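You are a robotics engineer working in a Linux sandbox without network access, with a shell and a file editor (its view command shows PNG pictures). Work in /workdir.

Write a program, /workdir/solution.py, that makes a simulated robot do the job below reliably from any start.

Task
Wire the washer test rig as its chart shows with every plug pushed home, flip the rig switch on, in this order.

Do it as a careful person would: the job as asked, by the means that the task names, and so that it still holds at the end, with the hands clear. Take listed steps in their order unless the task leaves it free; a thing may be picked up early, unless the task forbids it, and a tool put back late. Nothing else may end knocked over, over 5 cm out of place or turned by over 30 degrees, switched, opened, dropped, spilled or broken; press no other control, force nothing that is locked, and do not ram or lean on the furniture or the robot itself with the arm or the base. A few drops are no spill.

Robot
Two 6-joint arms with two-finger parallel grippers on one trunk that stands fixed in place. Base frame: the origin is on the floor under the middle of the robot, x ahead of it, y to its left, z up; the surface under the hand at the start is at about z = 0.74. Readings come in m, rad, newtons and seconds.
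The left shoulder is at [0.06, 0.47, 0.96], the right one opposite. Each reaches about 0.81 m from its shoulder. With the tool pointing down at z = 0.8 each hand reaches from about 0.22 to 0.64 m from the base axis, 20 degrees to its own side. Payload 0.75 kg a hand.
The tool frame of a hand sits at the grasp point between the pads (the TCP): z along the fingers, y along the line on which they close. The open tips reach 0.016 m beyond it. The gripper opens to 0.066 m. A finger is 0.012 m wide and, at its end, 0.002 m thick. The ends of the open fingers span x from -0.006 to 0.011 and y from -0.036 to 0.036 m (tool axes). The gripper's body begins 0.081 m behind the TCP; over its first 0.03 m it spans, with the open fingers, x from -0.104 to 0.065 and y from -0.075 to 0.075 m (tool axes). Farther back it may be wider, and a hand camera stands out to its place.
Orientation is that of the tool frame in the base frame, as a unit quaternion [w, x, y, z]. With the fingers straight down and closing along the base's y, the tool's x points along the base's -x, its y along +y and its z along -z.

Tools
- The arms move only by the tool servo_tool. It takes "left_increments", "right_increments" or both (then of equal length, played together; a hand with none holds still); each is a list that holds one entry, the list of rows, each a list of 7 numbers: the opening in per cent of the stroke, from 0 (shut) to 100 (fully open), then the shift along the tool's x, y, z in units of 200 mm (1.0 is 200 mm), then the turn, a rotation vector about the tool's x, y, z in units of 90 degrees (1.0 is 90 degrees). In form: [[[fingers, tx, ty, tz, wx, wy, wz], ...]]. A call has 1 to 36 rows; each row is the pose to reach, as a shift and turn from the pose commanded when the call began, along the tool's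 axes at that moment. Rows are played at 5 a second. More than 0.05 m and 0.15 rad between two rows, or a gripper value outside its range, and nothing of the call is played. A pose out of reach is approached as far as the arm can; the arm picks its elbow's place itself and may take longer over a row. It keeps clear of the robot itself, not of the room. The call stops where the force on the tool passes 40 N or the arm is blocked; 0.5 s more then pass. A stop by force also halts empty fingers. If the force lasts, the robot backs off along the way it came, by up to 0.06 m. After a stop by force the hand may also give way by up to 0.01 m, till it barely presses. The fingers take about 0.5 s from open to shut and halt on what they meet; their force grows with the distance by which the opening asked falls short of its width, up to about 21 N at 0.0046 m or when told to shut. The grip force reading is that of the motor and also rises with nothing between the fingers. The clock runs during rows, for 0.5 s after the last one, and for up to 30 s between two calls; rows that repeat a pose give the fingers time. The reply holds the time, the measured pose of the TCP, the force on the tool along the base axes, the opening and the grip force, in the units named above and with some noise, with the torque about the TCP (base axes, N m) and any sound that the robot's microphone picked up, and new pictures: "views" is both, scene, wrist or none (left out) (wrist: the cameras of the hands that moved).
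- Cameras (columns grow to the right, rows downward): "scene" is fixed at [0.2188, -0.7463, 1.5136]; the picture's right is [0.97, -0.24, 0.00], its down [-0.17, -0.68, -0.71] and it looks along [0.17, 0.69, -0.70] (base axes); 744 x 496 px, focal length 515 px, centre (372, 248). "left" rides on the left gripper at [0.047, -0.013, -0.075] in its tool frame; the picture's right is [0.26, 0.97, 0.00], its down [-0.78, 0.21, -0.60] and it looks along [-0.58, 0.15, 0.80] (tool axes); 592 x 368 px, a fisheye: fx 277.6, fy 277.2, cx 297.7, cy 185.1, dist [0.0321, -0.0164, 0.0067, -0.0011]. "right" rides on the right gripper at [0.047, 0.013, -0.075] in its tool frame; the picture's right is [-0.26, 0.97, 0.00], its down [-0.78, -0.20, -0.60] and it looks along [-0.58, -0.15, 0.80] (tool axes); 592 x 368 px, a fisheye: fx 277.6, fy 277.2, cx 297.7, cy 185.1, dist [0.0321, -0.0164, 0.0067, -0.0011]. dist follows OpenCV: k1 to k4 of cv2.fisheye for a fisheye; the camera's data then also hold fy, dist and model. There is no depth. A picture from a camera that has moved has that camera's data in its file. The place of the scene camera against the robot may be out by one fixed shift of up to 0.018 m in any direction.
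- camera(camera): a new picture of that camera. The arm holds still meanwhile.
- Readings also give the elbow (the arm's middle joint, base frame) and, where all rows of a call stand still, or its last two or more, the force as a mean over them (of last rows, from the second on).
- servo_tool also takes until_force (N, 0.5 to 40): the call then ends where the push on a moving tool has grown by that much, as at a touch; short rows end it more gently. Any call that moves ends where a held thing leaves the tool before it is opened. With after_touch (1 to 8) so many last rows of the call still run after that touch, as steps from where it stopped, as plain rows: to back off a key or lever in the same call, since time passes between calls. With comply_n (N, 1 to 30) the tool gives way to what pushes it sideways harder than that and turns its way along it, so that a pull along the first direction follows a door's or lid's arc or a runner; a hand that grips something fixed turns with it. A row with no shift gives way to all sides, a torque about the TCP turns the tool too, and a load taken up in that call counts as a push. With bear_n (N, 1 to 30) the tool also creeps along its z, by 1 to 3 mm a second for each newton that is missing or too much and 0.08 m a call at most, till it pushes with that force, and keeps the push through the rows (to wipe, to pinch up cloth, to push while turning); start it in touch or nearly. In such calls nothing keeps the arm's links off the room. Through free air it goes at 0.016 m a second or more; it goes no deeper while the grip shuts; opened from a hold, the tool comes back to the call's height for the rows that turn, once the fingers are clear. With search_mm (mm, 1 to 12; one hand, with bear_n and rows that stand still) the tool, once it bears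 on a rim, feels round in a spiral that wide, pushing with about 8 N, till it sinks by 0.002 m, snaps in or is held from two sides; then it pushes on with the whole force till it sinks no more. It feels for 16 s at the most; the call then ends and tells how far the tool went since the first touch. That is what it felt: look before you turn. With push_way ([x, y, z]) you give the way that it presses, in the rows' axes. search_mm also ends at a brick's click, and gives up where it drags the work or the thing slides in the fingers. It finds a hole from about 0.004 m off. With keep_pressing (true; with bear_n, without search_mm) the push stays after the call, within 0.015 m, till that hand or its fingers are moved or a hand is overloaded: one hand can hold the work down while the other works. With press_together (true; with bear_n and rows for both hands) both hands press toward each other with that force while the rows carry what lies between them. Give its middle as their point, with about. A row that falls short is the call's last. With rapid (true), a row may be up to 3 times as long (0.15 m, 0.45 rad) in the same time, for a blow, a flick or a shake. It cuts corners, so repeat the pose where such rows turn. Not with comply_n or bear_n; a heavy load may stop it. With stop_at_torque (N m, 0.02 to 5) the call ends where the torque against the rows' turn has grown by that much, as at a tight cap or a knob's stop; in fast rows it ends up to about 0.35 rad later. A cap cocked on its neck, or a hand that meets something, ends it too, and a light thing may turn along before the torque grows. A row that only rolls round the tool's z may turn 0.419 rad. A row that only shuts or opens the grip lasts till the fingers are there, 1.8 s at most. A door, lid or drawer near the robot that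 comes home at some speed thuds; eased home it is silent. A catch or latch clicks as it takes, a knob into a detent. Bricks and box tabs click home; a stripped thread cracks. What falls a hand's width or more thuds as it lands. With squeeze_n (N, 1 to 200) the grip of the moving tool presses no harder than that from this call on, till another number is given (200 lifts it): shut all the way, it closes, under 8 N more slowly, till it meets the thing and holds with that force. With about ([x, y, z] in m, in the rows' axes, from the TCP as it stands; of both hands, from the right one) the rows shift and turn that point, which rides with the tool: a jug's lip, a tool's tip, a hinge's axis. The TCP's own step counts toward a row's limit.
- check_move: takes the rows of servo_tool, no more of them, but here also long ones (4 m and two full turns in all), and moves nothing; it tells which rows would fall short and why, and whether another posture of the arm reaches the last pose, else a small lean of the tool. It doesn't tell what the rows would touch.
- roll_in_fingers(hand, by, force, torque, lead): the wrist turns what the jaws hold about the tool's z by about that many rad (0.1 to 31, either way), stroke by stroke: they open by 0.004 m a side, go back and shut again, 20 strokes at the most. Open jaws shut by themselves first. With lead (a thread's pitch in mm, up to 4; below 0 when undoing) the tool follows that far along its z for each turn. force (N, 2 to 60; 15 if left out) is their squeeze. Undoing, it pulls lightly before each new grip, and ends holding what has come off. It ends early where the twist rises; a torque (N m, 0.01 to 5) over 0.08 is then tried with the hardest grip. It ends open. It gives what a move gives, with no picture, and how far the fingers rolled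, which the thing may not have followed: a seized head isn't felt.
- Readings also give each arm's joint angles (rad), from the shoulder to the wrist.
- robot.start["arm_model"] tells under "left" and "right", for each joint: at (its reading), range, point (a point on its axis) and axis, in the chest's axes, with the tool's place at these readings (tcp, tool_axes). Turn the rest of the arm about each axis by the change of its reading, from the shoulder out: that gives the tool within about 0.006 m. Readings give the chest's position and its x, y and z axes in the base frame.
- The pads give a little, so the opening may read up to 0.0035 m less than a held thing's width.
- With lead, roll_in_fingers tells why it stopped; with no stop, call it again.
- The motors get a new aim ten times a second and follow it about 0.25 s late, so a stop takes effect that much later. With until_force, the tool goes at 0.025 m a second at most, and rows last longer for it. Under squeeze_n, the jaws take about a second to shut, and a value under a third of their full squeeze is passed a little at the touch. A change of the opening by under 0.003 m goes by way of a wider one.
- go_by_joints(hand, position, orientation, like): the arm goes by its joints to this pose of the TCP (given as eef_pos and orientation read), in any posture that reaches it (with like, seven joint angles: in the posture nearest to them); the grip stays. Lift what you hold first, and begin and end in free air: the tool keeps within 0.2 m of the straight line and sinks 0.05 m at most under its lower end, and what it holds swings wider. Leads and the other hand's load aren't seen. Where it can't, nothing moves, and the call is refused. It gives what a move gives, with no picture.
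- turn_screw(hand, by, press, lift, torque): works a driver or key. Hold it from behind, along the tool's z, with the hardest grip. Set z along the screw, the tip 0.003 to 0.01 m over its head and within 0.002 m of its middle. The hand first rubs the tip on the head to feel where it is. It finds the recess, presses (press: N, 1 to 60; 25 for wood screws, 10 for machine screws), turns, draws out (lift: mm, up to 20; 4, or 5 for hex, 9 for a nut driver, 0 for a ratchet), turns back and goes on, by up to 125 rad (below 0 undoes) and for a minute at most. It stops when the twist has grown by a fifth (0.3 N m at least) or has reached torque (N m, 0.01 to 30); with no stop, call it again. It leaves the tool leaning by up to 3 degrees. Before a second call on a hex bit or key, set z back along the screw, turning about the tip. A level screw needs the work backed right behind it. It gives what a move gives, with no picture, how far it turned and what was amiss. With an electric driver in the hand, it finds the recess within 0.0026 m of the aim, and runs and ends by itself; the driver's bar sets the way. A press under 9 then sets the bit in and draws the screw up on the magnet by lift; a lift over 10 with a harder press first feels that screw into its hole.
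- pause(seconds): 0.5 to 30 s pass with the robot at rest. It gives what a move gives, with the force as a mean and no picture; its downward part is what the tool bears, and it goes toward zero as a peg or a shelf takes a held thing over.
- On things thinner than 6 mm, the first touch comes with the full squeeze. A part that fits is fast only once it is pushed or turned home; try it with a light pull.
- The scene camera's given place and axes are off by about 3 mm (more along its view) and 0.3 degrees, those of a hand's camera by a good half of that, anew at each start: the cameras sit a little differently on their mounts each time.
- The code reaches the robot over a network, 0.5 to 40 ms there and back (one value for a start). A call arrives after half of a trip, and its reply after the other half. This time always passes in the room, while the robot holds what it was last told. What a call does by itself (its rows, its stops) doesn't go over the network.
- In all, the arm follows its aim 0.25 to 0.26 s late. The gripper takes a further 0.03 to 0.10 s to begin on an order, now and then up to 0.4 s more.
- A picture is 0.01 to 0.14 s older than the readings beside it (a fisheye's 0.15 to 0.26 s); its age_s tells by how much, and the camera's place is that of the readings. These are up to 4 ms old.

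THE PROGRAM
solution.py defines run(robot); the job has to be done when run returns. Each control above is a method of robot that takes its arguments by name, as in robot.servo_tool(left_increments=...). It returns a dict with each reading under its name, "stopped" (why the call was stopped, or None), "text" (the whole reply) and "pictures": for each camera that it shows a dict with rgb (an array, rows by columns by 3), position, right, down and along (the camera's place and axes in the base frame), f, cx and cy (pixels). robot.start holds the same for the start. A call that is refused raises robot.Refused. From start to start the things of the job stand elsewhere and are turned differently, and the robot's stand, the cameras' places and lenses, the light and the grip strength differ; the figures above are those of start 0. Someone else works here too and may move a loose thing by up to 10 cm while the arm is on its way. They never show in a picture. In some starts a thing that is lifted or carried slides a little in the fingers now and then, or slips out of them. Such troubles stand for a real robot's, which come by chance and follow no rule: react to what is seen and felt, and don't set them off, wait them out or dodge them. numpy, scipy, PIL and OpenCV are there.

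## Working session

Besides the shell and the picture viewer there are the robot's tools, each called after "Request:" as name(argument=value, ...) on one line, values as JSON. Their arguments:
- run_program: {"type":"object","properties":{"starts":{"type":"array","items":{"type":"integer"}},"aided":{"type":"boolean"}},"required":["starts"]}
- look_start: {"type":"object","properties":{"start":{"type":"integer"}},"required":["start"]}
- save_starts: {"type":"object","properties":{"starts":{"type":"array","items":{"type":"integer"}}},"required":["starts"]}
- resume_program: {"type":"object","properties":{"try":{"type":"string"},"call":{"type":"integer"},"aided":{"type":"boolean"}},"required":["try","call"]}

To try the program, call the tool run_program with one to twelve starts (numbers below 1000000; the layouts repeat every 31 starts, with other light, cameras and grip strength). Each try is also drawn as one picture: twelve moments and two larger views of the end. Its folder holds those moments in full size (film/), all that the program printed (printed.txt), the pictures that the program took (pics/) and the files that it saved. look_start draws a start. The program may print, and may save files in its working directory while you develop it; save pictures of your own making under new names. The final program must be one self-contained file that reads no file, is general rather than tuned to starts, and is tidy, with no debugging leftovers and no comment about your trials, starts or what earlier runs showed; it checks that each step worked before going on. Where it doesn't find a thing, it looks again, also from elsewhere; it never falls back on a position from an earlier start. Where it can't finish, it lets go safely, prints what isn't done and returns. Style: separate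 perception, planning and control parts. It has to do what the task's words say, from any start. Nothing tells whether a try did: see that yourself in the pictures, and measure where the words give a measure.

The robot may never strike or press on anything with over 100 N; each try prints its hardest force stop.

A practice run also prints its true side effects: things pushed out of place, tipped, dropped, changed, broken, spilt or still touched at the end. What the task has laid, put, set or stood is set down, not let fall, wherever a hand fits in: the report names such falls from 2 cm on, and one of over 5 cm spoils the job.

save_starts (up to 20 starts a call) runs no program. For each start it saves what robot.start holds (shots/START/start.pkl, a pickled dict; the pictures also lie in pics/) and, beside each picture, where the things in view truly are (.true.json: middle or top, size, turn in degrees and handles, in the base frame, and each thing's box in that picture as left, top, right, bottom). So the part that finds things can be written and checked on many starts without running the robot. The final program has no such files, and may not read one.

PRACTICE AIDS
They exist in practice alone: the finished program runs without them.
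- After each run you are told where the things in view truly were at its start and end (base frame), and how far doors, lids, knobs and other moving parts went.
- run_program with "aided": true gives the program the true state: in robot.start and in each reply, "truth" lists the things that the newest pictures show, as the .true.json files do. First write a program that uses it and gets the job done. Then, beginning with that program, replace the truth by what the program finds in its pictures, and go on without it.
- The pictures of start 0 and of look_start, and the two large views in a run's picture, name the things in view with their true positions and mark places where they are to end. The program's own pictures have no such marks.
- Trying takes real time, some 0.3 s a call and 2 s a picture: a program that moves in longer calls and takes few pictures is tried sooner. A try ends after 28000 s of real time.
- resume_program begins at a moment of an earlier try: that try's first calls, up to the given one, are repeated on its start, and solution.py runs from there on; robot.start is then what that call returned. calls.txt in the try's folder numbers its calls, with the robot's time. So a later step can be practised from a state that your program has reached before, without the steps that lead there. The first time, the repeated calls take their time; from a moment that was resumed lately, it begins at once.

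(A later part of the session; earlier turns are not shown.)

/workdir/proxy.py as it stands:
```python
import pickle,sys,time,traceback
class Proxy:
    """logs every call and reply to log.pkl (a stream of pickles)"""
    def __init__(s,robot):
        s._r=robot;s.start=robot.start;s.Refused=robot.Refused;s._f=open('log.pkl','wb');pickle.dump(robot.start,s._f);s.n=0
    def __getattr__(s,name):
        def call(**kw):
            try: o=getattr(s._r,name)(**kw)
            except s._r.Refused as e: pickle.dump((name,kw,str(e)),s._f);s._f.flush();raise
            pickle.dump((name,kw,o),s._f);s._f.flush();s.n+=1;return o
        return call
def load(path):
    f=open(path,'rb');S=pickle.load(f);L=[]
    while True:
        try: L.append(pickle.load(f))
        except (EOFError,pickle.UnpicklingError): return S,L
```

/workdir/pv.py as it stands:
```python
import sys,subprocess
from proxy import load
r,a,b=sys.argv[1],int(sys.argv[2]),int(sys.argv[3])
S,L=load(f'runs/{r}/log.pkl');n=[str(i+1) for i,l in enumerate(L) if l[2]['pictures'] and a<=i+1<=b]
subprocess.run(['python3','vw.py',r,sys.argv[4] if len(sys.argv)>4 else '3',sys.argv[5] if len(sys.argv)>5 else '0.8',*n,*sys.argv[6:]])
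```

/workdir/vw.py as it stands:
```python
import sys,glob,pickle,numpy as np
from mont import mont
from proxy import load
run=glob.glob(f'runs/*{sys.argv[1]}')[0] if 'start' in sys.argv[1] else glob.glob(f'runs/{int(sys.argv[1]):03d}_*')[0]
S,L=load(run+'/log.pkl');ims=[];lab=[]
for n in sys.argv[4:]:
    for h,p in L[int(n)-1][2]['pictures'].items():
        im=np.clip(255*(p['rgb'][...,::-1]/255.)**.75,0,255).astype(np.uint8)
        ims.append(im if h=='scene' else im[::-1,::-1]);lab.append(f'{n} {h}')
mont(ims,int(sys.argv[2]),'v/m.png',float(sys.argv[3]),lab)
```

Request:
run_program(starts=[163,211,212,166,130,134,137,138,159,160,162,164])

```text
start 163: the program ran to its end; ended at 379 s after 207 calls; force stops 0; side effects: none; picture: runs/039_start163/film.png
truly, at the start (base frame, m): blue lead middle [0.306, 0.178, 0.743]; blue plug middle [0.421, -0.026, 0.748], turned -93.0 degrees; blue plug middle [0.434, 0.373, 0.748], turned -91.0 degrees; green lead middle [0.286, 0.18, 0.744]; green plug middle [0.377, 0.035, 0.748], turned -90.0 degrees; green plug middle [0.395, 0.323, 0.748], turned -88.0 degrees; red lead middle [0.338, 0.184, 0.743]; red plug middle [0.394, 0.085, 0.748], turned -98.0 degrees; red plug middle [0.418, 0.264, 0.748], turned -98.0 degrees; yellow lead middle [0.317, -0.259, 0.745]; yellow plug middle [0.419, -0.206, 0.748], turned -115.0 degrees; yellow plug middle [0.336, -0.375, 0.748], turned -121.0 degrees; orange lead middle [0.316, -0.271, 0.743]; orange plug middle [0.408, -0.123, 0.748], turned -87.0 degrees; orange plug middle [0.421, -0.412, 0.748], turned -87.0 degrees; purple lead middle [0.294, -0.285, 0.743]
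truly, at the end (base frame, m): blue lead middle [0.366, 0.207, 0.757]; blue plug middle [0.476, 0.06, 0.786], turned -90.0 degrees; blue plug middle [0.476, 0.345, 0.786], turned -90.0 degrees; green lead middle [0.385, 0.09, 0.765]; green plug middle [0.476, -0.072, 0.786], turned -90.0 degrees; green plug middle [0.476, 0.245, 0.786], turned -90.0 degrees; red lead middle [0.399, 0.08, 0.772]; red plug middle [0.476, 0.016, 0.786], turned -89.0 degrees; red plug middle [0.476, 0.145, 0.786], turned -90.0 degrees; yellow lead middle [0.396, -0.203, 0.771]; yellow plug middle [0.476, -0.16, 0.786], turned -90.0 degrees; yellow plug middle [0.476, -0.245, 0.786], turned -90.0 degrees; orange lead middle [0.368, -0.229, 0.76]; orange plug middle [0.476, -0.116, 0.786], turned -90.0 degrees; orange plug middle [0.475, -0.345, 0.786], turned -91.0 degrees; purple lead middle [0.352, -0.236, 0.754]
Done: every plug is home and the rig is switched on.

start 211: the program ran to its end; ended at 452 s after 246 calls; force stops 1, the hardest at 40 N; side effects: none; picture: runs/039_start211/film.png
truly, at the start (base frame, m): blue lead middle [0.284, 0.178, 0.743]; blue plug middle [0.417, -0.018, 0.748], turned -88.0 degrees; blue plug middle [0.406, 0.382, 0.748], turned -88.0 degrees; green lead middle [0.235, 0.147, 0.744]; green plug middle [0.338, 0.005, 0.748], turned -88.0 degrees; green plug middle [0.329, 0.295, 0.748], turned -88.0 degrees; red lead middle [0.335, 0.124, 0.743]; red plug middle [0.422, 0.051, 0.748], turned -77.0 degrees; red plug middle [0.383, 0.227, 0.748], turned -77.0 degrees; yellow lead middle [0.331, -0.291, 0.743]; yellow plug middle [0.379, -0.188, 0.748], turned -77.0 degrees; yellow plug middle [0.418, -0.364,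 0.748], turned -77.0 degrees; orange lead middle [0.259, -0.29, 0.744]; orange plug middle [0.352, -0.141, 0.748], turned -87.0 degrees; orange plug middle [0.363, -0.431, 0.748], turned -88.0 degrees; purple lead middle [0.292, -0.306, 0.743]
truly, at the end (base frame, m): blue lead middle [0.331, 0.212, 0.754]; blue plug middle [0.476, 0.06, 0.786], turned -90.0 degrees; blue plug middle [0.476, 0.345, 0.786], turned -90.0 degrees; green lead middle [0.383, 0.087, 0.768]; green plug middle [0.476, -0.072, 0.786], turned -90.0 degrees; green plug middle [0.476, 0.245, 0.786], turned -90.0 degrees; red lead middle [0.4, 0.081, 0.77]; red plug middle [0.476, 0.016, 0.786], turned -90.0 degrees; red plug middle [0.476, 0.145, 0.786], turned -91.0 degrees; yellow lead middle [0.395, -0.203, 0.77]; yellow plug middle [0.476, -0.16, 0.786], turned -90.0 degrees; yellow plug middle [0.476, -0.245, 0.786], turned -90.0 degrees; orange lead middle [0.368, -0.229, 0.759]; orange plug middle [0.476, -0.116, 0.786], turned -90.0 degrees; orange plug middle [0.476, -0.345, 0.785], turned -91.0 degrees; purple lead middle [0.352, -0.241, 0.754]
Setback: the fingers didn't get hold of the GREEN plug.
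Setback: the GREEN plug isn't where it was.
Done: every plug is home and the rig is switched on.

start 212: the program ran to its end; ended at 420 s after 229 calls; force stops 0; side effects: none; picture: runs/039_start212/film.png
truly, at the start (base frame, m): blue lead middle [0.322, 0.326, 0.743]; blue plug middle [0.465, 0.138, 0.748], turned -85.0 degrees; blue plug middle [0.43, 0.537, 0.748], turned -85.0 degrees; green lead middle [0.292, 0.324, 0.744]; green plug middle [0.387, 0.166, 0.748], turned -98.0 degrees; green plug middle [0.395, 0.457, 0.748], turned -97.0 degrees; red lead middle [0.37, 0.383, 0.743]; red plug middle [0.395, 0.287, 0.748], turned -116.0 degrees; red plug middle [0.474, 0.449, 0.748], turned -116.0 degrees; yellow lead middle [0.361, -0.118, 0.745]; yellow plug middle [0.443, -0.048, 0.748], turned -107.0 degrees; yellow plug middle [0.414, -0.221, 0.748], turned -104.0 degrees; orange lead middle [0.355, -0.149, 0.745]; orange plug middle [0.441, 0.006, 0.748], turned -82.0 degrees; orange plug middle [0.462, -0.281, 0.748], turned -81.0 degrees; purple lead middle [0.347, -0.128, 0.743]
truly, at the end (base frame, m): blue lead middle [0.418, 0.351, 0.757]; blue plug middle [0.525, 0.21, 0.786], turned -89.0 degrees; blue plug middle [0.526, 0.495, 0.786], turned -90.0 degrees; green lead middle [0.435, 0.241, 0.764]; green plug middle [0.526, 0.078, 0.786], turned -90.0 degrees; green plug middle [0.526, 0.395, 0.786], turned -90.0 degrees; red lead middle [0.452, 0.21, 0.772]; red plug middle [0.525, 0.166, 0.786], turned -89.0 degrees; red plug middle [0.525, 0.295, 0.786], turned -90.0 degrees; yellow lead middle [0.447, -0.055, 0.767]; yellow plug middle [0.525, -0.01, 0.786], turned -90.0 degrees; yellow plug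 middle [0.525, -0.095, 0.787], turned -90.0 degrees; orange lead middle [0.429, -0.075, 0.763]; orange plug middle [0.526, 0.034, 0.786], turned -90.0 degrees; orange plug middle [0.526, -0.194, 0.786], turned -90.0 degrees; purple lead middle [0.414, -0.075, 0.754]
Setback: the BLUE lead had to be lifted off the GREEN plug.
Done: every plug is home and the rig is switched on.

start 166: the program ran to its end; ended at 431 s after 242 calls; force stops 0; side effects: none; picture: runs/039_start166/film.png
truly, at the start (base frame, m): blue lead middle [0.286, 0.168, 0.743]; blue plug middle [0.432, -0.02, 0.748], turned -85.0 degrees; blue plug middle [0.395, 0.379, 0.748], turned -85.0 degrees; green lead middle [0.219, 0.158, 0.735]; green plug middle [0.326, 0.021, 0.748], turned -85.0 degrees; green plug middle [0.305, 0.31, 0.748], turned -86.0 degrees; red lead middle [0.322, 0.155, 0.743]; red plug middle [0.395, 0.068, 0.748], turned -88.0 degrees; red plug middle [0.388, 0.247, 0.748], turned -88.0 degrees; yellow lead middle [0.279, -0.256, 0.744]; yellow plug middle [0.342, -0.162, 0.748], turned -87.0 degrees; yellow plug middle [0.354, -0.342, 0.748], turned -87.0 degrees; orange lead middle [0.328, -0.287, 0.744]; orange plug middle [0.43, -0.156, 0.748], turned -89.0 degrees; orange plug middle [0.434, -0.446, 0.748], turned -89.0 degrees; purple lead middle [0.285, -0.303, 0.743]
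truly, at the end (base frame, m): blue lead middle [0.334, 0.184, 0.754]; blue plug middle [0.476, 0.059, 0.785], turned -88.0 degrees; blue plug middle [0.476, 0.345, 0.786], turned -90.0 degrees; green lead middle [0.385, 0.086, 0.764]; green plug middle [0.476, -0.072, 0.785], turned -90.0 degrees; green plug middle [0.476, 0.245, 0.785], turned -89.0 degrees; red lead middle [0.4, 0.08, 0.768]; red plug middle [0.476, 0.016, 0.786], turned -89.0 degrees; red plug middle [0.476, 0.145, 0.786], turned -90.0 degrees; yellow lead middle [0.405, -0.179, 0.773]; yellow plug middle [0.476, -0.159, 0.786], turned -91.0 degrees; yellow plug middle [0.476, -0.245, 0.786], turned -90.0 degrees; orange lead middle [0.362, -0.239, 0.759]; orange plug middle [0.476, -0.117, 0.786], turned -88.0 degrees; orange plug middle [0.475, -0.345, 0.787], turned -90.0 degrees; purple lead middle [0.346, -0.232, 0.754]
Done: every plug is home and the rig is switched on.

start 130: the program ran to its end; ended at 423 s after 234 calls; force stops 0; side effects: none; picture: runs/039_start130/film.png
truly, at the start (base frame, m): blue lead middle [0.253, 0.26, 0.708]; blue plug middle [0.406, 0.085, 0.748], turned -84.0 degrees; blue plug middle [0.332, 0.479, 0.748], turned -79.0 degrees; green lead middle [0.311, 0.278, 0.743]; green plug middle [0.402, 0.128, 0.748], turned -93.0 degrees; green plug middle [0.417, 0.418, 0.748], turned -93.0 degrees; red lead middle [0.394, 0.232, 0.743]; red plug middle [0.479, 0.156, 0.748], turned -79.0 degrees; red plug middle [0.445, 0.333, 0.748], turned -79.0 degrees; yellow lead middle [0.36, -0.186, 0.745]; yellow plug middle [0.446, -0.122, 0.748], turned -110.0 degrees; yellow plug middle [0.407, -0.289, 0.748], turned -103.0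 degrees; orange lead middle [0.357, -0.189, 0.743]; orange plug middle [0.478, -0.057, 0.748], turned -94.0 degrees; orange plug middle [0.431, -0.343, 0.748], turned -96.0 degrees; purple lead middle [0.289, -0.198, 0.741]
truly, at the end (base frame, m): blue lead middle [0.378, 0.296, 0.754]; blue plug middle [0.526, 0.16, 0.786], turned -90.0 degrees; blue plug middle [0.525, 0.445, 0.786], turned -90.0 degrees; green lead middle [0.435, 0.188, 0.768]; green plug middle [0.526, 0.029, 0.786], turned -91.0 degrees; green plug middle [0.526, 0.345, 0.786], turned -90.0 degrees; red lead middle [0.45, 0.181, 0.769]; red plug middle [0.526, 0.116, 0.786], turned -90.0 degrees; red plug middle [0.526, 0.245, 0.786], turned -90.0 degrees; yellow lead middle [0.445, -0.102, 0.769]; yellow plug middle [0.526, -0.059, 0.786], turned -90.0 degrees; yellow plug middle [0.526, -0.145, 0.786], turned -90.0 degrees; orange lead middle [0.417, -0.129, 0.76]; orange plug middle [0.526, -0.016, 0.786], turned -90.0 degrees; orange plug middle [0.526, -0.244, 0.786], turned -90.0 degrees; purple lead middle [0.399, -0.136, 0.756]
Setback: the PURPLE plug didn't go into C.
Done: every plug is home and the rig is switched on.

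start 134: the program ran to its end; ended at 417 s after 228 calls; force stops 0; side effects: none; picture: runs/039_start134/film.png
truly, at the start (base frame, m): blue lead middle [0.281, 0.135, 0.725]; blue plug middle [0.424, -0.051, 0.748], turned -87.0 degrees; blue plug middle [0.39, 0.347, 0.748], turned -83.0 degrees; green lead middle [0.327, 0.124, 0.743]; green plug middle [0.444, -0.007, 0.748], turned -82.0 degrees; green plug middle [0.405, 0.281, 0.748], turned -82.0 degrees; red lead middle [0.401, 0.189, 0.743]; red plug middle [0.458, 0.093, 0.748], turned -98.0 degrees; red plug middle [0.482, 0.272, 0.748], turned -98.0 degrees; yellow lead middle [0.298, -0.261, 0.746]; yellow plug middle [0.369, -0.167, 0.748], turned -85.0 degrees; yellow plug middle [0.368, -0.344, 0.749], turned -84.0 degrees; orange lead middle [0.322, -0.276, 0.743]; orange plug middle [0.349, -0.102, 0.748], turned -65.0 degrees; orange plug middle [0.472, -0.366, 0.748], turned -62.0 degrees; purple lead middle [0.346, -0.336, 0.743]
truly, at the end (base frame, m): blue lead middle [0.378, 0.147, 0.753]; blue plug middle [0.526, 0.01, 0.785], turned -90.0 degrees; blue plug middle [0.526, 0.295, 0.786], turned -90.0 degrees; green lead middle [0.434, 0.036, 0.766]; green plug middle [0.525, -0.122, 0.786], turned -90.0 degrees; green plug middle [0.526, 0.195, 0.786], turned -89.0 degrees; red lead middle [0.448, 0.027, 0.771]; red plug middle [0.526, -0.034, 0.785], turned -90.0 degrees; red plug middle [0.526, 0.095, 0.786], turned -90.0 degrees; yellow lead middle [0.445, -0.253, 0.771]; yellow plug middle [0.526, -0.209, 0.786], turned -90.0 degrees; yellow plug middle [0.526, -0.295, 0.786], turned -90.0 degrees; orange lead middle [0.417, -0.28, 0.76];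 orange plug middle [0.526, -0.165, 0.786], turned -90.0 degrees; orange plug middle [0.526, -0.395, 0.786], turned -90.0 degrees; purple lead middle [0.404, -0.29, 0.754]
Setback: the RED plug isn't where it was.
Done: every plug is home and the rig is switched on.

start 137: the program ran to its end; ended at 383 s after 204 calls; force stops 0; side effects: none; picture: runs/039_start137/film.png
truly, at the start (base frame, m): blue lead middle [0.246, 0.269, 0.708]; blue plug middle [0.379, 0.08, 0.749], turned -89.0 degrees; blue plug middle [0.348, 0.477, 0.748], turned -85.0 degrees; green lead middle [0.27, 0.254, 0.737]; green plug middle [0.387, 0.125, 0.748], turned -82.0 degrees; green plug middle [0.347, 0.412, 0.748], turned -82.0 degrees; red lead middle [0.413, 0.323, 0.743]; red plug middle [0.485, 0.234, 0.748], turned -89.0 degrees; red plug middle [0.481, 0.414, 0.748], turned -89.0 degrees; yellow lead middle [0.357, -0.15, 0.743]; yellow plug middle [0.452, -0.089, 0.748], turned -110.0 degrees; yellow plug middle [0.391, -0.258, 0.748], turned -110.0 degrees; orange lead middle [0.289, -0.202, 0.743]; orange plug middle [0.347, -0.036, 0.748], turned -75.0 degrees; orange plug middle [0.422, -0.317, 0.748], turned -75.0 degrees; purple lead middle [0.338, -0.189, 0.743]
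truly, at the end (base frame, m): blue lead middle [0.376, 0.297, 0.754]; blue plug middle [0.526, 0.16, 0.786], turned -90.0 degrees; blue plug middle [0.525, 0.445, 0.786], turned -90.0 degrees; green lead middle [0.438, 0.186, 0.762]; green plug middle [0.525, 0.028, 0.786], turned -90.0 degrees; green plug middle [0.526, 0.345, 0.786], turned -90.0 degrees; red lead middle [0.449, 0.18, 0.77]; red plug middle [0.526, 0.116, 0.786], turned -90.0 degrees; red plug middle [0.526, 0.245, 0.786], turned -90.0 degrees; yellow lead middle [0.446, -0.102, 0.77]; yellow plug middle [0.527, -0.06, 0.786], turned -90.0 degrees; yellow plug middle [0.526, -0.145, 0.786], turned -90.0 degrees; orange lead middle [0.417, -0.129, 0.759]; orange plug middle [0.525, -0.016, 0.786], turned -90.0 degrees; orange plug middle [0.526, -0.244, 0.786], turned -91.0 degrees; purple lead middle [0.401, -0.141, 0.753]
Done: every plug is home and the rig is switched on.

start 138: the program ran to its end; ended at 402 s after 218 calls; force stops 0; side effects: none; picture: runs/039_start138/film.png
truly, at the start (base frame, m): blue lead middle [0.239, 0.207, 0.742]; blue plug middle [0.336, -0.012, 0.748], turned -102.0 degrees; blue plug middle [0.398, 0.383, 0.748], turned -99.0 degrees; green lead middle [0.257, 0.234, 0.743]; green plug middle [0.301, 0.064, 0.748], turned -114.0 degrees; green plug middle [0.4, 0.334, 0.748], turned -111.0 degrees; red lead middle [0.334, 0.158, 0.743]; red plug middle [0.426, 0.091, 0.748], turned -74.0 degrees; red plug middle [0.375, 0.264, 0.748], turned -74.0 degrees; yellow lead middle [0.337, -0.288, 0.743]; yellow plug middle [0.418, -0.208, 0.748], turned -98.0 degrees; yellow plug middle [0.393, -0.386, 0.748], turned -98.0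 degrees; orange lead middle [0.255, -0.236, 0.744]; orange plug middle [0.392, -0.133, 0.748], turned -112.0 degrees; orange plug middle [0.302, -0.409, 0.748], turned -112.0 degrees; purple lead middle [0.282, -0.278, 0.743]
truly, at the end (base frame, m): blue lead middle [0.364, 0.168, 0.756]; blue plug middle [0.476, 0.06, 0.786], turned -89.0 degrees; blue plug middle [0.476, 0.345, 0.786], turned -90.0 degrees; green lead middle [0.386, 0.087, 0.76]; green plug middle [0.476, -0.072, 0.786], turned -90.0 degrees; green plug middle [0.476, 0.245, 0.785], turned -89.0 degrees; red lead middle [0.399, 0.08, 0.772]; red plug middle [0.476, 0.016, 0.786], turned -90.0 degrees; red plug middle [0.476, 0.145, 0.786], turned -90.0 degrees; yellow lead middle [0.395, -0.203, 0.77]; yellow plug middle [0.476, -0.16, 0.786], turned -90.0 degrees; yellow plug middle [0.476, -0.245, 0.786], turned -90.0 degrees; orange lead middle [0.368, -0.23, 0.76]; orange plug middle [0.476, -0.116, 0.786], turned -90.0 degrees; orange plug middle [0.475, -0.345, 0.786], turned -90.0 degrees; purple lead middle [0.35, -0.237, 0.754]
Done: every plug is home and the rig is switched on.

start 159: the program ran to its end; ended at 411 s after 225 calls; force stops 0; side effects: none; picture: runs/039_start159/film.png
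truly, at the start (base frame, m): blue lead middle [0.332, 0.278, 0.743]; blue plug middle [0.456, 0.076, 0.748], turned -91.0 degrees; blue plug middle [0.463, 0.476, 0.748], turned -91.0 degrees; green lead middle [0.275, 0.288, 0.739]; green plug middle [0.351, 0.132, 0.748], turned -99.0 degrees; green plug middle [0.397, 0.416, 0.748], turned -97.0 degrees; red lead middle [0.375, 0.337, 0.743]; red plug middle [0.41, 0.24, 0.748], turned -111.0 degrees; red plug middle [0.475, 0.408, 0.748], turned -111.0 degrees; yellow lead middle [0.412, -0.194, 0.743]; yellow plug middle [0.484, -0.106, 0.748], turned -92.0 degrees; yellow plug middle [0.479, -0.286, 0.748], turned -92.0 degrees; orange lead middle [0.36, -0.173, 0.743]; orange plug middle [0.481, -0.046, 0.748], turned -99.0 degrees; orange plug middle [0.434, -0.332, 0.748], turned -99.0 degrees; purple lead middle [0.339, -0.203, 0.743]
truly, at the end (base frame, m): blue lead middle [0.38, 0.294, 0.754]; blue plug middle [0.526, 0.16, 0.786], turned -90.0 degrees; blue plug middle [0.526, 0.445, 0.786], turned -91.0 degrees; green lead middle [0.434, 0.186, 0.766]; green plug middle [0.526, 0.028, 0.786], turned -90.0 degrees; green plug middle [0.525, 0.345, 0.785], turned -90.0 degrees; red lead middle [0.452, 0.164, 0.769]; red plug middle [0.527, 0.116, 0.786], turned -90.0 degrees; red plug middle [0.526, 0.245, 0.786], turned -90.0 degrees; yellow lead middle [0.446, -0.102, 0.77]; yellow plug middle [0.526, -0.06, 0.786], turned -90.0 degrees; yellow plug middle [0.526, -0.145, 0.786], turned -90.0 degrees; orange lead middle [0.417, -0.129, 0.759]; orange plug middle [0.526, -0.016, 0.785], turned -90.0 degrees; orange plug middle [0.525, -0.245, 0.786], turned -90.0 degrees; purple lead middle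 [0.399, -0.138, 0.755]
Done: every plug is home and the rig is switched on.

start 160: the program ran to its end; ended at 397 s after 221 calls; force stops 0; side effects: none; picture: runs/039_start160/film.png
truly, at the start (base frame, m): blue lead middle [0.249, 0.285, 0.743]; blue plug middle [0.382, 0.088, 0.748], turned -89.0 degrees; blue plug middle [0.372, 0.488, 0.748], turned -89.0 degrees; green lead middle [0.325, 0.269, 0.743]; green plug middle [0.428, 0.127, 0.748], turned -88.0 degrees; green plug middle [0.419, 0.417, 0.748], turned -88.0 degrees; red lead middle [0.282, 0.297, 0.744]; red plug middle [0.36, 0.214, 0.748], turned -84.0 degrees; red plug middle [0.342, 0.393, 0.748], turned -84.0 degrees; yellow lead middle [0.261, -0.097, 0.745]; yellow plug middle [0.329, -0.007, 0.748], turned -90.0 degrees; yellow plug middle [0.331, -0.187, 0.748], turned -90.0 degrees; orange lead middle [0.294, -0.212, 0.743]; orange plug middle [0.37, -0.054, 0.748], turned -81.0 degrees; orange plug middle [0.414, -0.34, 0.748], turned -84.0 degrees; purple lead middle [0.215, -0.17, 0.715]
truly, at the end (base frame, m): blue lead middle [0.33, 0.305, 0.754]; blue plug middle [0.476, 0.16, 0.786], turned -90.0 degrees; blue plug middle [0.476, 0.445, 0.787], turned -90.0 degrees; green lead middle [0.384, 0.189, 0.766]; green plug middle [0.476, 0.029, 0.786], turned -91.0 degrees; green plug middle [0.476, 0.345, 0.786], turned -90.0 degrees; red lead middle [0.398, 0.18, 0.772]; red plug middle [0.476, 0.116, 0.786], turned -90.0 degrees; red plug middle [0.475, 0.245, 0.786], turned -90.0 degrees; yellow lead middle [0.395, -0.104, 0.769]; yellow plug middle [0.476, -0.06, 0.786], turned -90.0 degrees; yellow plug middle [0.475, -0.145, 0.786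], turned -89.0 degrees; orange lead middle [0.368, -0.129, 0.759]; orange plug middle [0.476, -0.016, 0.786], turned -90.0 degrees; orange plug middle [0.477, -0.245, 0.786], turned -90.0 degrees; purple lead middle [0.349, -0.135, 0.755]
Done: every plug is home and the rig is switched on.

start 162: the program ran to its end; ended at 376 s after 207 calls; force stops 0; side effects: none; picture: runs/039_start162/film.png
truly, at the start (base frame, m): blue lead middle [0.269, 0.186, 0.743]; blue plug middle [0.387, -0.02, 0.748], turned -93.0 degrees; blue plug middle [0.407, 0.379, 0.748], turned -93.0 degrees; green lead middle [0.283, 0.177, 0.743]; green plug middle [0.4, 0.046, 0.748], turned -82.0 degrees; green plug middle [0.361, 0.334, 0.748], turned -82.0 degrees; red lead middle [0.342, 0.19, 0.743]; red plug middle [0.399, 0.092, 0.748], turned -97.0 degrees; red plug middle [0.423, 0.271, 0.748], turned -97.0 degrees; yellow lead middle [0.325, -0.284, 0.743]; yellow plug middle [0.391, -0.192, 0.748], turned -88.0 degrees; yellow plug middle [0.397, -0.372, 0.748], turned -88.0 degrees; orange lead middle [0.279, -0.276, 0.743]; orange plug middle [0.382, -0.132, 0.748], turned -94.0 degrees; orange plug middle [0.367, -0.426, 0.748], turned -92.0 degrees; purple lead middle [0.236, -0.306, 0.728]
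truly, at the end (base frame, m): blue lead middle [0.329, 0.195, 0.754]; blue plug middle [0.475, 0.06, 0.786], turned -89.0 degrees; blue plug middle [0.476, 0.345, 0.786], turned -90.0 degrees; green lead middle [0.385, 0.085, 0.766]; green plug middle [0.476, -0.072, 0.786], turned -90.0 degrees; green plug middle [0.476, 0.245, 0.786], turned -89.0 degrees; red lead middle [0.398, 0.08, 0.773]; red plug middle [0.476, 0.016, 0.786], turned -89.0 degrees; red plug middle [0.476, 0.145, 0.786], turned -90.0 degrees; yellow lead middle [0.396, -0.203, 0.77]; yellow plug middle [0.476, -0.16, 0.786], turned -90.0 degrees; yellow plug middle [0.476, -0.245, 0.786], turned -90.0 degrees; orange lead middle [0.369, -0.23, 0.759]; orange plug middle [0.476, -0.116, 0.786], turned -90.0 degrees; orange plug middle [0.476, -0.345, 0.786], turned -90.0 degrees; purple lead middle [0.351, -0.232, 0.755]
Done: every plug is home and the rig is switched on.

start 164: the program ran to its end; ended at 374 s after 204 calls; force stops 0; side effects: none; picture: runs/039_start164/film.png
truly, at the start (base frame, m): blue lead middle [0.342, 0.135, 0.743]; blue plug middle [0.462, -0.077, 0.748], turned -96.0 degrees; blue plug middle [0.468, 0.323, 0.748], turned -91.0 degrees; green lead middle [0.312, 0.093, 0.743]; green plug middle [0.448, -0.027, 0.748], turned -81.0 degrees; green plug middle [0.376, 0.255, 0.748], turned -77.0 degrees; red lead middle [0.396, 0.134, 0.743]; red plug middle [0.479, 0.057, 0.748], turned -80.0 degrees; red plug middle [0.449, 0.235, 0.748], turned -80.0 degrees; yellow lead middle [0.389, -0.34, 0.743]; yellow plug middle [0.454, -0.248, 0.748], turned -87.0 degrees; yellow plug middle [0.462, -0.427, 0.748], turned -87.0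 degrees; orange lead middle [0.315, -0.334, 0.745]; orange plug middle [0.415, -0.194, 0.748], turned -92.0 degrees; orange plug middle [0.415, -0.477, 0.748], turned -90.0 degrees; purple lead middle [0.328, -0.316, 0.743]
truly, at the end (base frame, m): blue lead middle [0.382, 0.151, 0.754]; blue plug middle [0.526, 0.01, 0.786], turned -90.0 degrees; blue plug middle [0.526, 0.295, 0.786], turned -90.0 degrees; green lead middle [0.434, 0.036, 0.766]; green plug middle [0.526, -0.122, 0.786], turned -90.0 degrees; green plug middle [0.525, 0.195, 0.786], turned -90.0 degrees; red lead middle [0.448, 0.031, 0.773]; red plug middle [0.525, -0.034, 0.786], turned -90.0 degrees; red plug middle [0.525, 0.095, 0.786], turned -90.0 degrees; yellow lead middle [0.445, -0.252, 0.77]; yellow plug middle [0.526, -0.21, 0.786], turned -90.0 degrees; yellow plug middle [0.526, -0.295, 0.786], turned -90.0 degrees; orange lead middle [0.419, -0.28, 0.76]; orange plug middle [0.526, -0.166, 0.786], turned -90.0 degrees; orange plug middle [0.526, -0.395, 0.786], turned -89.0 degrees; purple lead middle [0.4, -0.287, 0.754]
Done: every plug is home and the rig is switched on.
```

```bash
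cd /workdir; python3 summ.py 39 | grep -v "| stroke \["; grep -c again runs/039*/log.txt; cat ends.py; grep -h "switch" runs/039*/log.txt | awk '{printf "%s ",$5}'
```

```text
== runs/039_start130  233  418  732 
  63 BLUE DRAIN PUMP | plan left 5.3 20 0 24 [-14. 395.  46.]
  70 BLUE DRAIN PUMP | feed [ 0.7  0.4 -4.5] [-19.7   0.3   8.9]
  71 BLUE DRAIN PUMP | feed [ 1.9  0.4 -5.1] [-23.3   0.2   8. ]
 119 PURPLE C | held 0.767 [  -0.    -0.3   -7.9  -13.  -293.    -0.8] marks 6
 124 PURPLE C | TROUBLE the PURPLE plug didn't go into C
  max push 34 near 31 snaps 12
== runs/039_start134  227  413  689 
  52 YELLOW LEVEL SWITCH | held 0.865 [ 4.  -0.3  0.5 -0.9 79.7  4.3] marks 7
 126 RED B | plan right 6.2 45 0.004 24 [-14.  66.  46.]
 134 RED B | held 0.802 [  7.5  -0.6   0.2  -7.4  17.8 -11.2] marks 8
 142 RED B | seated B 0.960 [ -3.1   0.6   0.6  -4.7 -11.   -2.3]
 144 RED DOOR LOCK | TROUBLE the RED plug isn't where it was
  max push 32 near 30 snaps 12
== runs/039_start137  203  378  633 
  36 ORANGE E | feed [ 3.4  0.5 -0.8] [-13.2 -12.3   4. ]
 144 BLUE DRAIN PUMP | plan left 6.3 20 0 24 [-14. 395.  46.]
 190 PURPLE MOTOR | inspect D 0.949 [-2.4 -0.1  0.8  9.2  6.1 -2.3]
 190 PURPLE MOTOR | inspect C 0.846 [-2.6 -0.8  1.  -8.6 13.4 11.1]
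  max push 30 near 26 snaps 12
== runs/039_start138  217  399  662 
  max push 32 near 35 snaps 12
== runs/039_start159  224  407  681 
   4  | chart 6 5 -0.082
 163 YELLOW LEVEL SWITCH | feed [-0.2  3.7 -3.7] [-24.7 -13.5   6.6]
 164 YELLOW LEVEL SWITCH | feed [-0.4  3.9 -4.5] [-26.5 -14.4   5.9]
 210 PURPLE MOTOR | inspect E 0.985 [ -2.8   0.9   0.7   4.7 -32.   -9. ]
 210 PURPLE MOTOR | inspect D 0.933 [-2.  -0.   1.2 27.6 10.2  5.8]
  max push 33 near 39 snaps 12
== runs/039_start160  220  393  676 
  85 GREEN D | held 0.614 [ -0.5  -0.2   2.  -10.   -8.3  15.8] marks 7
  89 GREEN D | feed [ 3.1 -1.4 -0.4] [-8.   6.9  2.4]
 156 BLUE DRAIN PUMP | plan left 5.3 15 0.004 -24 [-14. 395.  46.]
 161 BLUE DRAIN PUMP | held 0.713 [  8.1   0.1  -0.7   5.9 -14.2 -29.4] marks 2
  max push 30 near 32 snaps 12
== runs/039_start162  206  372  667 
   4  | chart 6 4 -0.080
 180 PURPLE MOTOR | seen [-102.4 -433.     7.6] -28.3 fit 0.691 up 0.999 marks 0
 195 PURPLE MOTOR | inspect A 0.970 [ -2.   -0.9   0.9 -37.2   7.6   1.3]
  max push 29 near 27 snaps 12
== runs/039_start163  206  375  660 
  max push 30 near 26 snaps 12
== runs/039_start164  203  371  638 
  96 BLUE A | seated A 0.873 [-1.9  0.3  0.8 -6.2 -0.9  1.8]
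 161 RED B | seated B 0.916 [-2.9  0.5  1.1 22.8  0.9 -3.6]
  max push 31 near 29 snaps 12
== runs/039_start166  241  427  776 
   4  | chart 0 0 0.000
  22 YELLOW F | down [-0.9 -2.9 -0.3] [-4.6 -5.9  5. ]
  28 YELLOW F | feed [ 1.   1.4 -2.6] [-19.  -10.4   9.1]
 102 BLUE A | feed [ 3.3 -1.4 -0.2] [-11.3   9.8   4.8]
 155 ORANGE HEAT SENSOR | held 0.927 [ 4.4 -0.5  0.2 -8.2  2.1 -8.9] marks 3
 176 GREEN D | on top 0.023
  max push 30 near 32 snaps 12
== runs/039_start211  245  449  797 
 149 GREEN D | stroke moved the plug
 153 GREEN D | down [-0.2  3.3  4.1] [-4.2 -8.7  6.7]
 154 GREEN D | STOPPED stopped in row 1 (right hand): the force on the tool passed its limit at 40 N (the readings are from after the stop); the 
 156 GREEN D | TROUBLE the fingers didn't get hold of the GREEN plug
 192 GREEN D | TROUBLE the GREEN plug isn't where it was
 210 GREEN D | stroke moved the plug
 219 GREEN D | feed [ 3.1  0.6 -0.4] [-11.9 -11.3   3.1]
  max push 30 near 30 snaps 12
== runs/039_start212  228  416  770 
  55 YELLOW F | feed [-1.1  4.2 -3.8] [-25.3 -23.5   7.5]
  56 YELLOW F | feed [-0.9  4.6 -5.5] [-26.7 -24.3   8.2]
  64 YELLOW F | seated F 0.947 [-2.   0.1  1.  21.  14.9  9.1]
 112 GREEN D | stroke moved the plug
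 118 GREEN D | on top 0.231
 121 GREEN D | pinch BLUE 2.3 [ 0.5 -2.2  1.5]
 125 GREEN D | TROUBLE the BLUE lead had to be lifted off the GREEN plug
  max push 30 near 31 snaps 12
runs/039_start130/log.txt:0
runs/039_start134/log.txt:0
runs/039_start137/log.txt:0
runs/039_start138/log.txt:0
runs/039_start159/log.txt:0
runs/039_start160/log.txt:0
runs/039_start162/log.txt:0
runs/039_start163/log.txt:0
runs/039_start164/log.txt:0
runs/039_start166/log.txt:1
runs/039_start211/log.txt:0
runs/039_start212/log.txt:0
import sys,glob,cv2,numpy as np
ims=[]
for d in sorted(sum([glob.glob(f'runs/{int(a):03d}_*') for a in sys.argv[1:]],[])):
    im=cv2.imread(d+'/film.png')[600:,:];cv2.putText(im,d,(5,20),0,.7,(255,255,255),2);ims.append(im)
print(len(ims))
0.064935066 0.99598396 0.03267974 0.99676377 0.076233186 0.9958159 0.022222223 0.9966216 0.098712444 0.9962121 0.054237287 0.99250937 0.030864198 0.9968944 0.028391168 0.9967533 0.003164557 0.9968254 0.05698006 0.9968355 0.04643963 0.9969789 0.116883114 0.996063 
```

```bash
cd /workdir; awk '$1>=142 && $1<=222' runs/039_start211/log.txt | cut -c1-140; python3 pv.py 039_start211 144 216 3 0.7
```

```text
 143  257  462   seated HEAT SENSOR 0.938 [  0.    0.1  -0.8   3.9 -15.  -12.7]
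 143  257  462 order cost 4.8
 143  257  462 wire GREEN D [-114.2   79.6    7.5] -3.8
 144  261  469   seen [-114.5   77.6    8.3] -1.2 fit 0.822 up 0.999 marks 12
 144  261  469   plan right 0.070 25 0 0 [-14. -22.  46.]
 145  263  473   seen [-115.5   77.9    9.5] -1.8 fit 0.826 up 0.997 marks 5
 145  263  473   liked [  9.7 -17.5]
 148  268  481   stroke [-129.    93.3   20.6] [-115.8   69.2   20.6] [-0.3  1.7  2.6] [ 5.6 12.5 -3.7]
 149  269  486   seen [-111.4   75.2    8.4] 6.3 fit 0.854 up 0.999 marks 4
 149  269  486   stroke moved the plug
 151  272  493   seen [-111.6   74.9    8.7] 4.1 fit 0.800 up 0.999 marks 5
 151  272  493   room [19.  1.]
 152  275  496    near [0.  0.9 1.5]
 153  276  499   down [-0.2  3.3  4.1] [-4.2 -8.7  6.7]
 154  277  502 STOPPED stopped in row 1 (right hand): the force on the tool passed its limit at 40 N (the readings are from after the stop);
 154  277  502   shut 22.5
 156  280  508 TROUBLE the fingers didn't get hold of the GREEN plug
 156  280  508 order cost 4.4
 156  280  508 wire PURPLE MOTOR [ -65.4 -449.9    7.7] -19.4
 158  286  515   seen [ -65.1 -449.6    7. ] -18.4 fit 0.985 up 1.000 marks 3
 158  286  515   plan right 2.4 15 0.004 -12 [ -14. -395.   46.]
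 159  288  519   seen [ -65.3 -450.5    7.5] -19.0 fit 0.936 up 1.000 marks 0
 159  288  519   room [19. 19.]
 160  290  521    near [-0.6 -0.3  0.1]
 161  291  522   down [ 0.6  0.4 -0.1] [-5.4  1.   4.7]
 162  292  524   shut 19.0
 163  296  536   held 0.818 [  0.6  -0.3   0.4  -6.  -27.8  -0.6] marks 2
 164  297  538    near [-0.2 -0.2  0.2]
 165  299  541    feed [ 6.   0.2 -0.9] [-12.8   0.3   4.9]
 166  300  543    push [ 8.3 -0.1 -0.6] [-18.8  -1.    6.1] True False
 167  301  545    push [11.8  0.1 -0.5] [-16.8   0.3   2.2] True True
 170  305  551   seated MOTOR 0.913 [ 0.6 -0.3 -0.6  6.2 29.   2.5]
 170  305  551 order cost 4.4
 170  305  551 wire GREEN INLET VALVE [-161.4  347.3    7.8] 1.2
 172  309  556   seen [-160.4  344.9    7.5] 2.3 fit 0.971 up 1.000 marks 9
 172  309  556   plan left 0.875 25 0 12 [-14. 295.  46.]
 173  312  560   seen [-160.7  345.6    8. ] 1.7 fit 0.965 up 1.000 marks 4
 173  312  560   room [19. 19.]
 174  313  562    near [ 0.1 -0.   0.9]
 175  314  563   down [ 0.4 -0.4 -0.3] [-4.8  3.7  6.1]
 176  316  564   shut 18.8
 177  319  574   held 0.715 [ -2.9   0.2   0.3  -4.  -57.6  -4. ] marks 4
 178  320  577    near [-0.6  0.  -0.7]
 179  322  581    feed [ 6.3 -0.7 -0.8] [-12.3   4.1   2.9]
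 180  323  584    push [ 8.4 -0.5 -0.5] [-15.9   5.3   4.4] True False
 181  324  586    push [ 9.3 -0.4 -0.5] [-17.4   5.6   3.2] True False
 182  325  589    push [12.5 -0.2 -0.4] [-15.7   5.5   1.6] True True
 185  329  595   seated INLET VALVE 0.961 [ 0.6 -0.7 -0.6 -0.3  9.9  7.8]
 185  329  595 order cost 4.5
 185  329  595 wire GREEN D [-106.6   81.7    7.3] 10.8
 187  337  605   seen [-107.4   82.9    7.7] 8.1 fit 0.799 up 1.000 marks 8
 187  337  605   plan right 0.052 25 0 0 [-14. -22.  46.]
 188  340  610   seen [-108.3   83.2    8.6] 9.2 fit 0.798 up 1.000 marks 4
 188  340  610   liked [-15.6   8.3]
 191  345  619   stroke [-100.9   63.1   19.7] [-118.7   90.7   19.7] [ 1.6 -0.4 -0.2] [ -4.9 -13.3   3.1]
 192  347  625 TROUBLE the GREEN plug isn't where it was
 195  357  637 order cost 6.5
 195  357  637 wire GREEN D [-126.6  127.3    7.4] 19.6
 197  366  647   seen [-126.4  126.5    7.9] 19.2 fit 0.842 up 1.000 marks 9
 197  366  647   plan right 0.334 25 0 0 [-14. -22.  46.]
 198  369  653   seen [-126.3  126.8    7. ] 18.8 fit 0.788 up 0.999 marks 6
 198  369  653   liked [-13.4   9.4]
 201  374  659   stroke [-144.3  127.    18.1] [-121.   125.3   18.1] [-2.2  0.2  0.1] [ -6.5 -14.7   2. ]
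 202  375  663   seen [-127.9  129.1    8.4] 21.6 fit 0.883 up 1.000 marks 6
 202  375  663   liked [-12.9   9.6]
 205  380  670   stroke [-131.9  127.5   18. ] [-121.9  127.6   18. ] [-2.6  1.4  0.3] [ -6.8 -10.6   4.4]
 206  381  675   seen [-128.4  131.     8.2] 23.2 fit 0.857 up 0.999 marks 6
 206  381  675   liked [-12.5   9.7]
 209  385  681   stroke [-131.9  129.5   16.8] [-121.9  129.    16.8] [-1.5  1.5  1.5] [ -6.6 -14.4   2.3]
 210  386  686   seen [-128.1  134.8    8.5] 24.5 fit 0.861 up 0.999 marks 5
 210  386  686   stroke moved the plug
 212  389  693   seen [-127.3  134.9    7.8] 24.6 fit 0.857 up 1.000 marks 5
 212  389  693   room [19. 19.]
 213  390  695    near [ 0.   0.4 -1.1]
 214  392  697   down [-0.4  0.2  0.7] [ -5.5 -13.1   3.7]
 215  393  701   shut 19.0
 215  393  701   drawn out
 217  398  719   held 0.794 [-0.9 -0.1  1.4 -2.6 19.3 -4.6] marks 4
 218  399  722    near [ 1.1  0.1 -0.8]
 219  401  726    feed [ 3.1  0.6 -0.4] [-11.9 -11.3   3.1]
 220  402  729    feed [ 5.8  0.9 -0.5] [-12.2 -11.3   3.1]
 221  403  731    push [ 7.3  0.5 -0.1] [-17.5 -14.8   6.1] True False
 222  404  735    push [ 8.   0.6 -0.2] [-20.2 -13.8   6.1] True False
```

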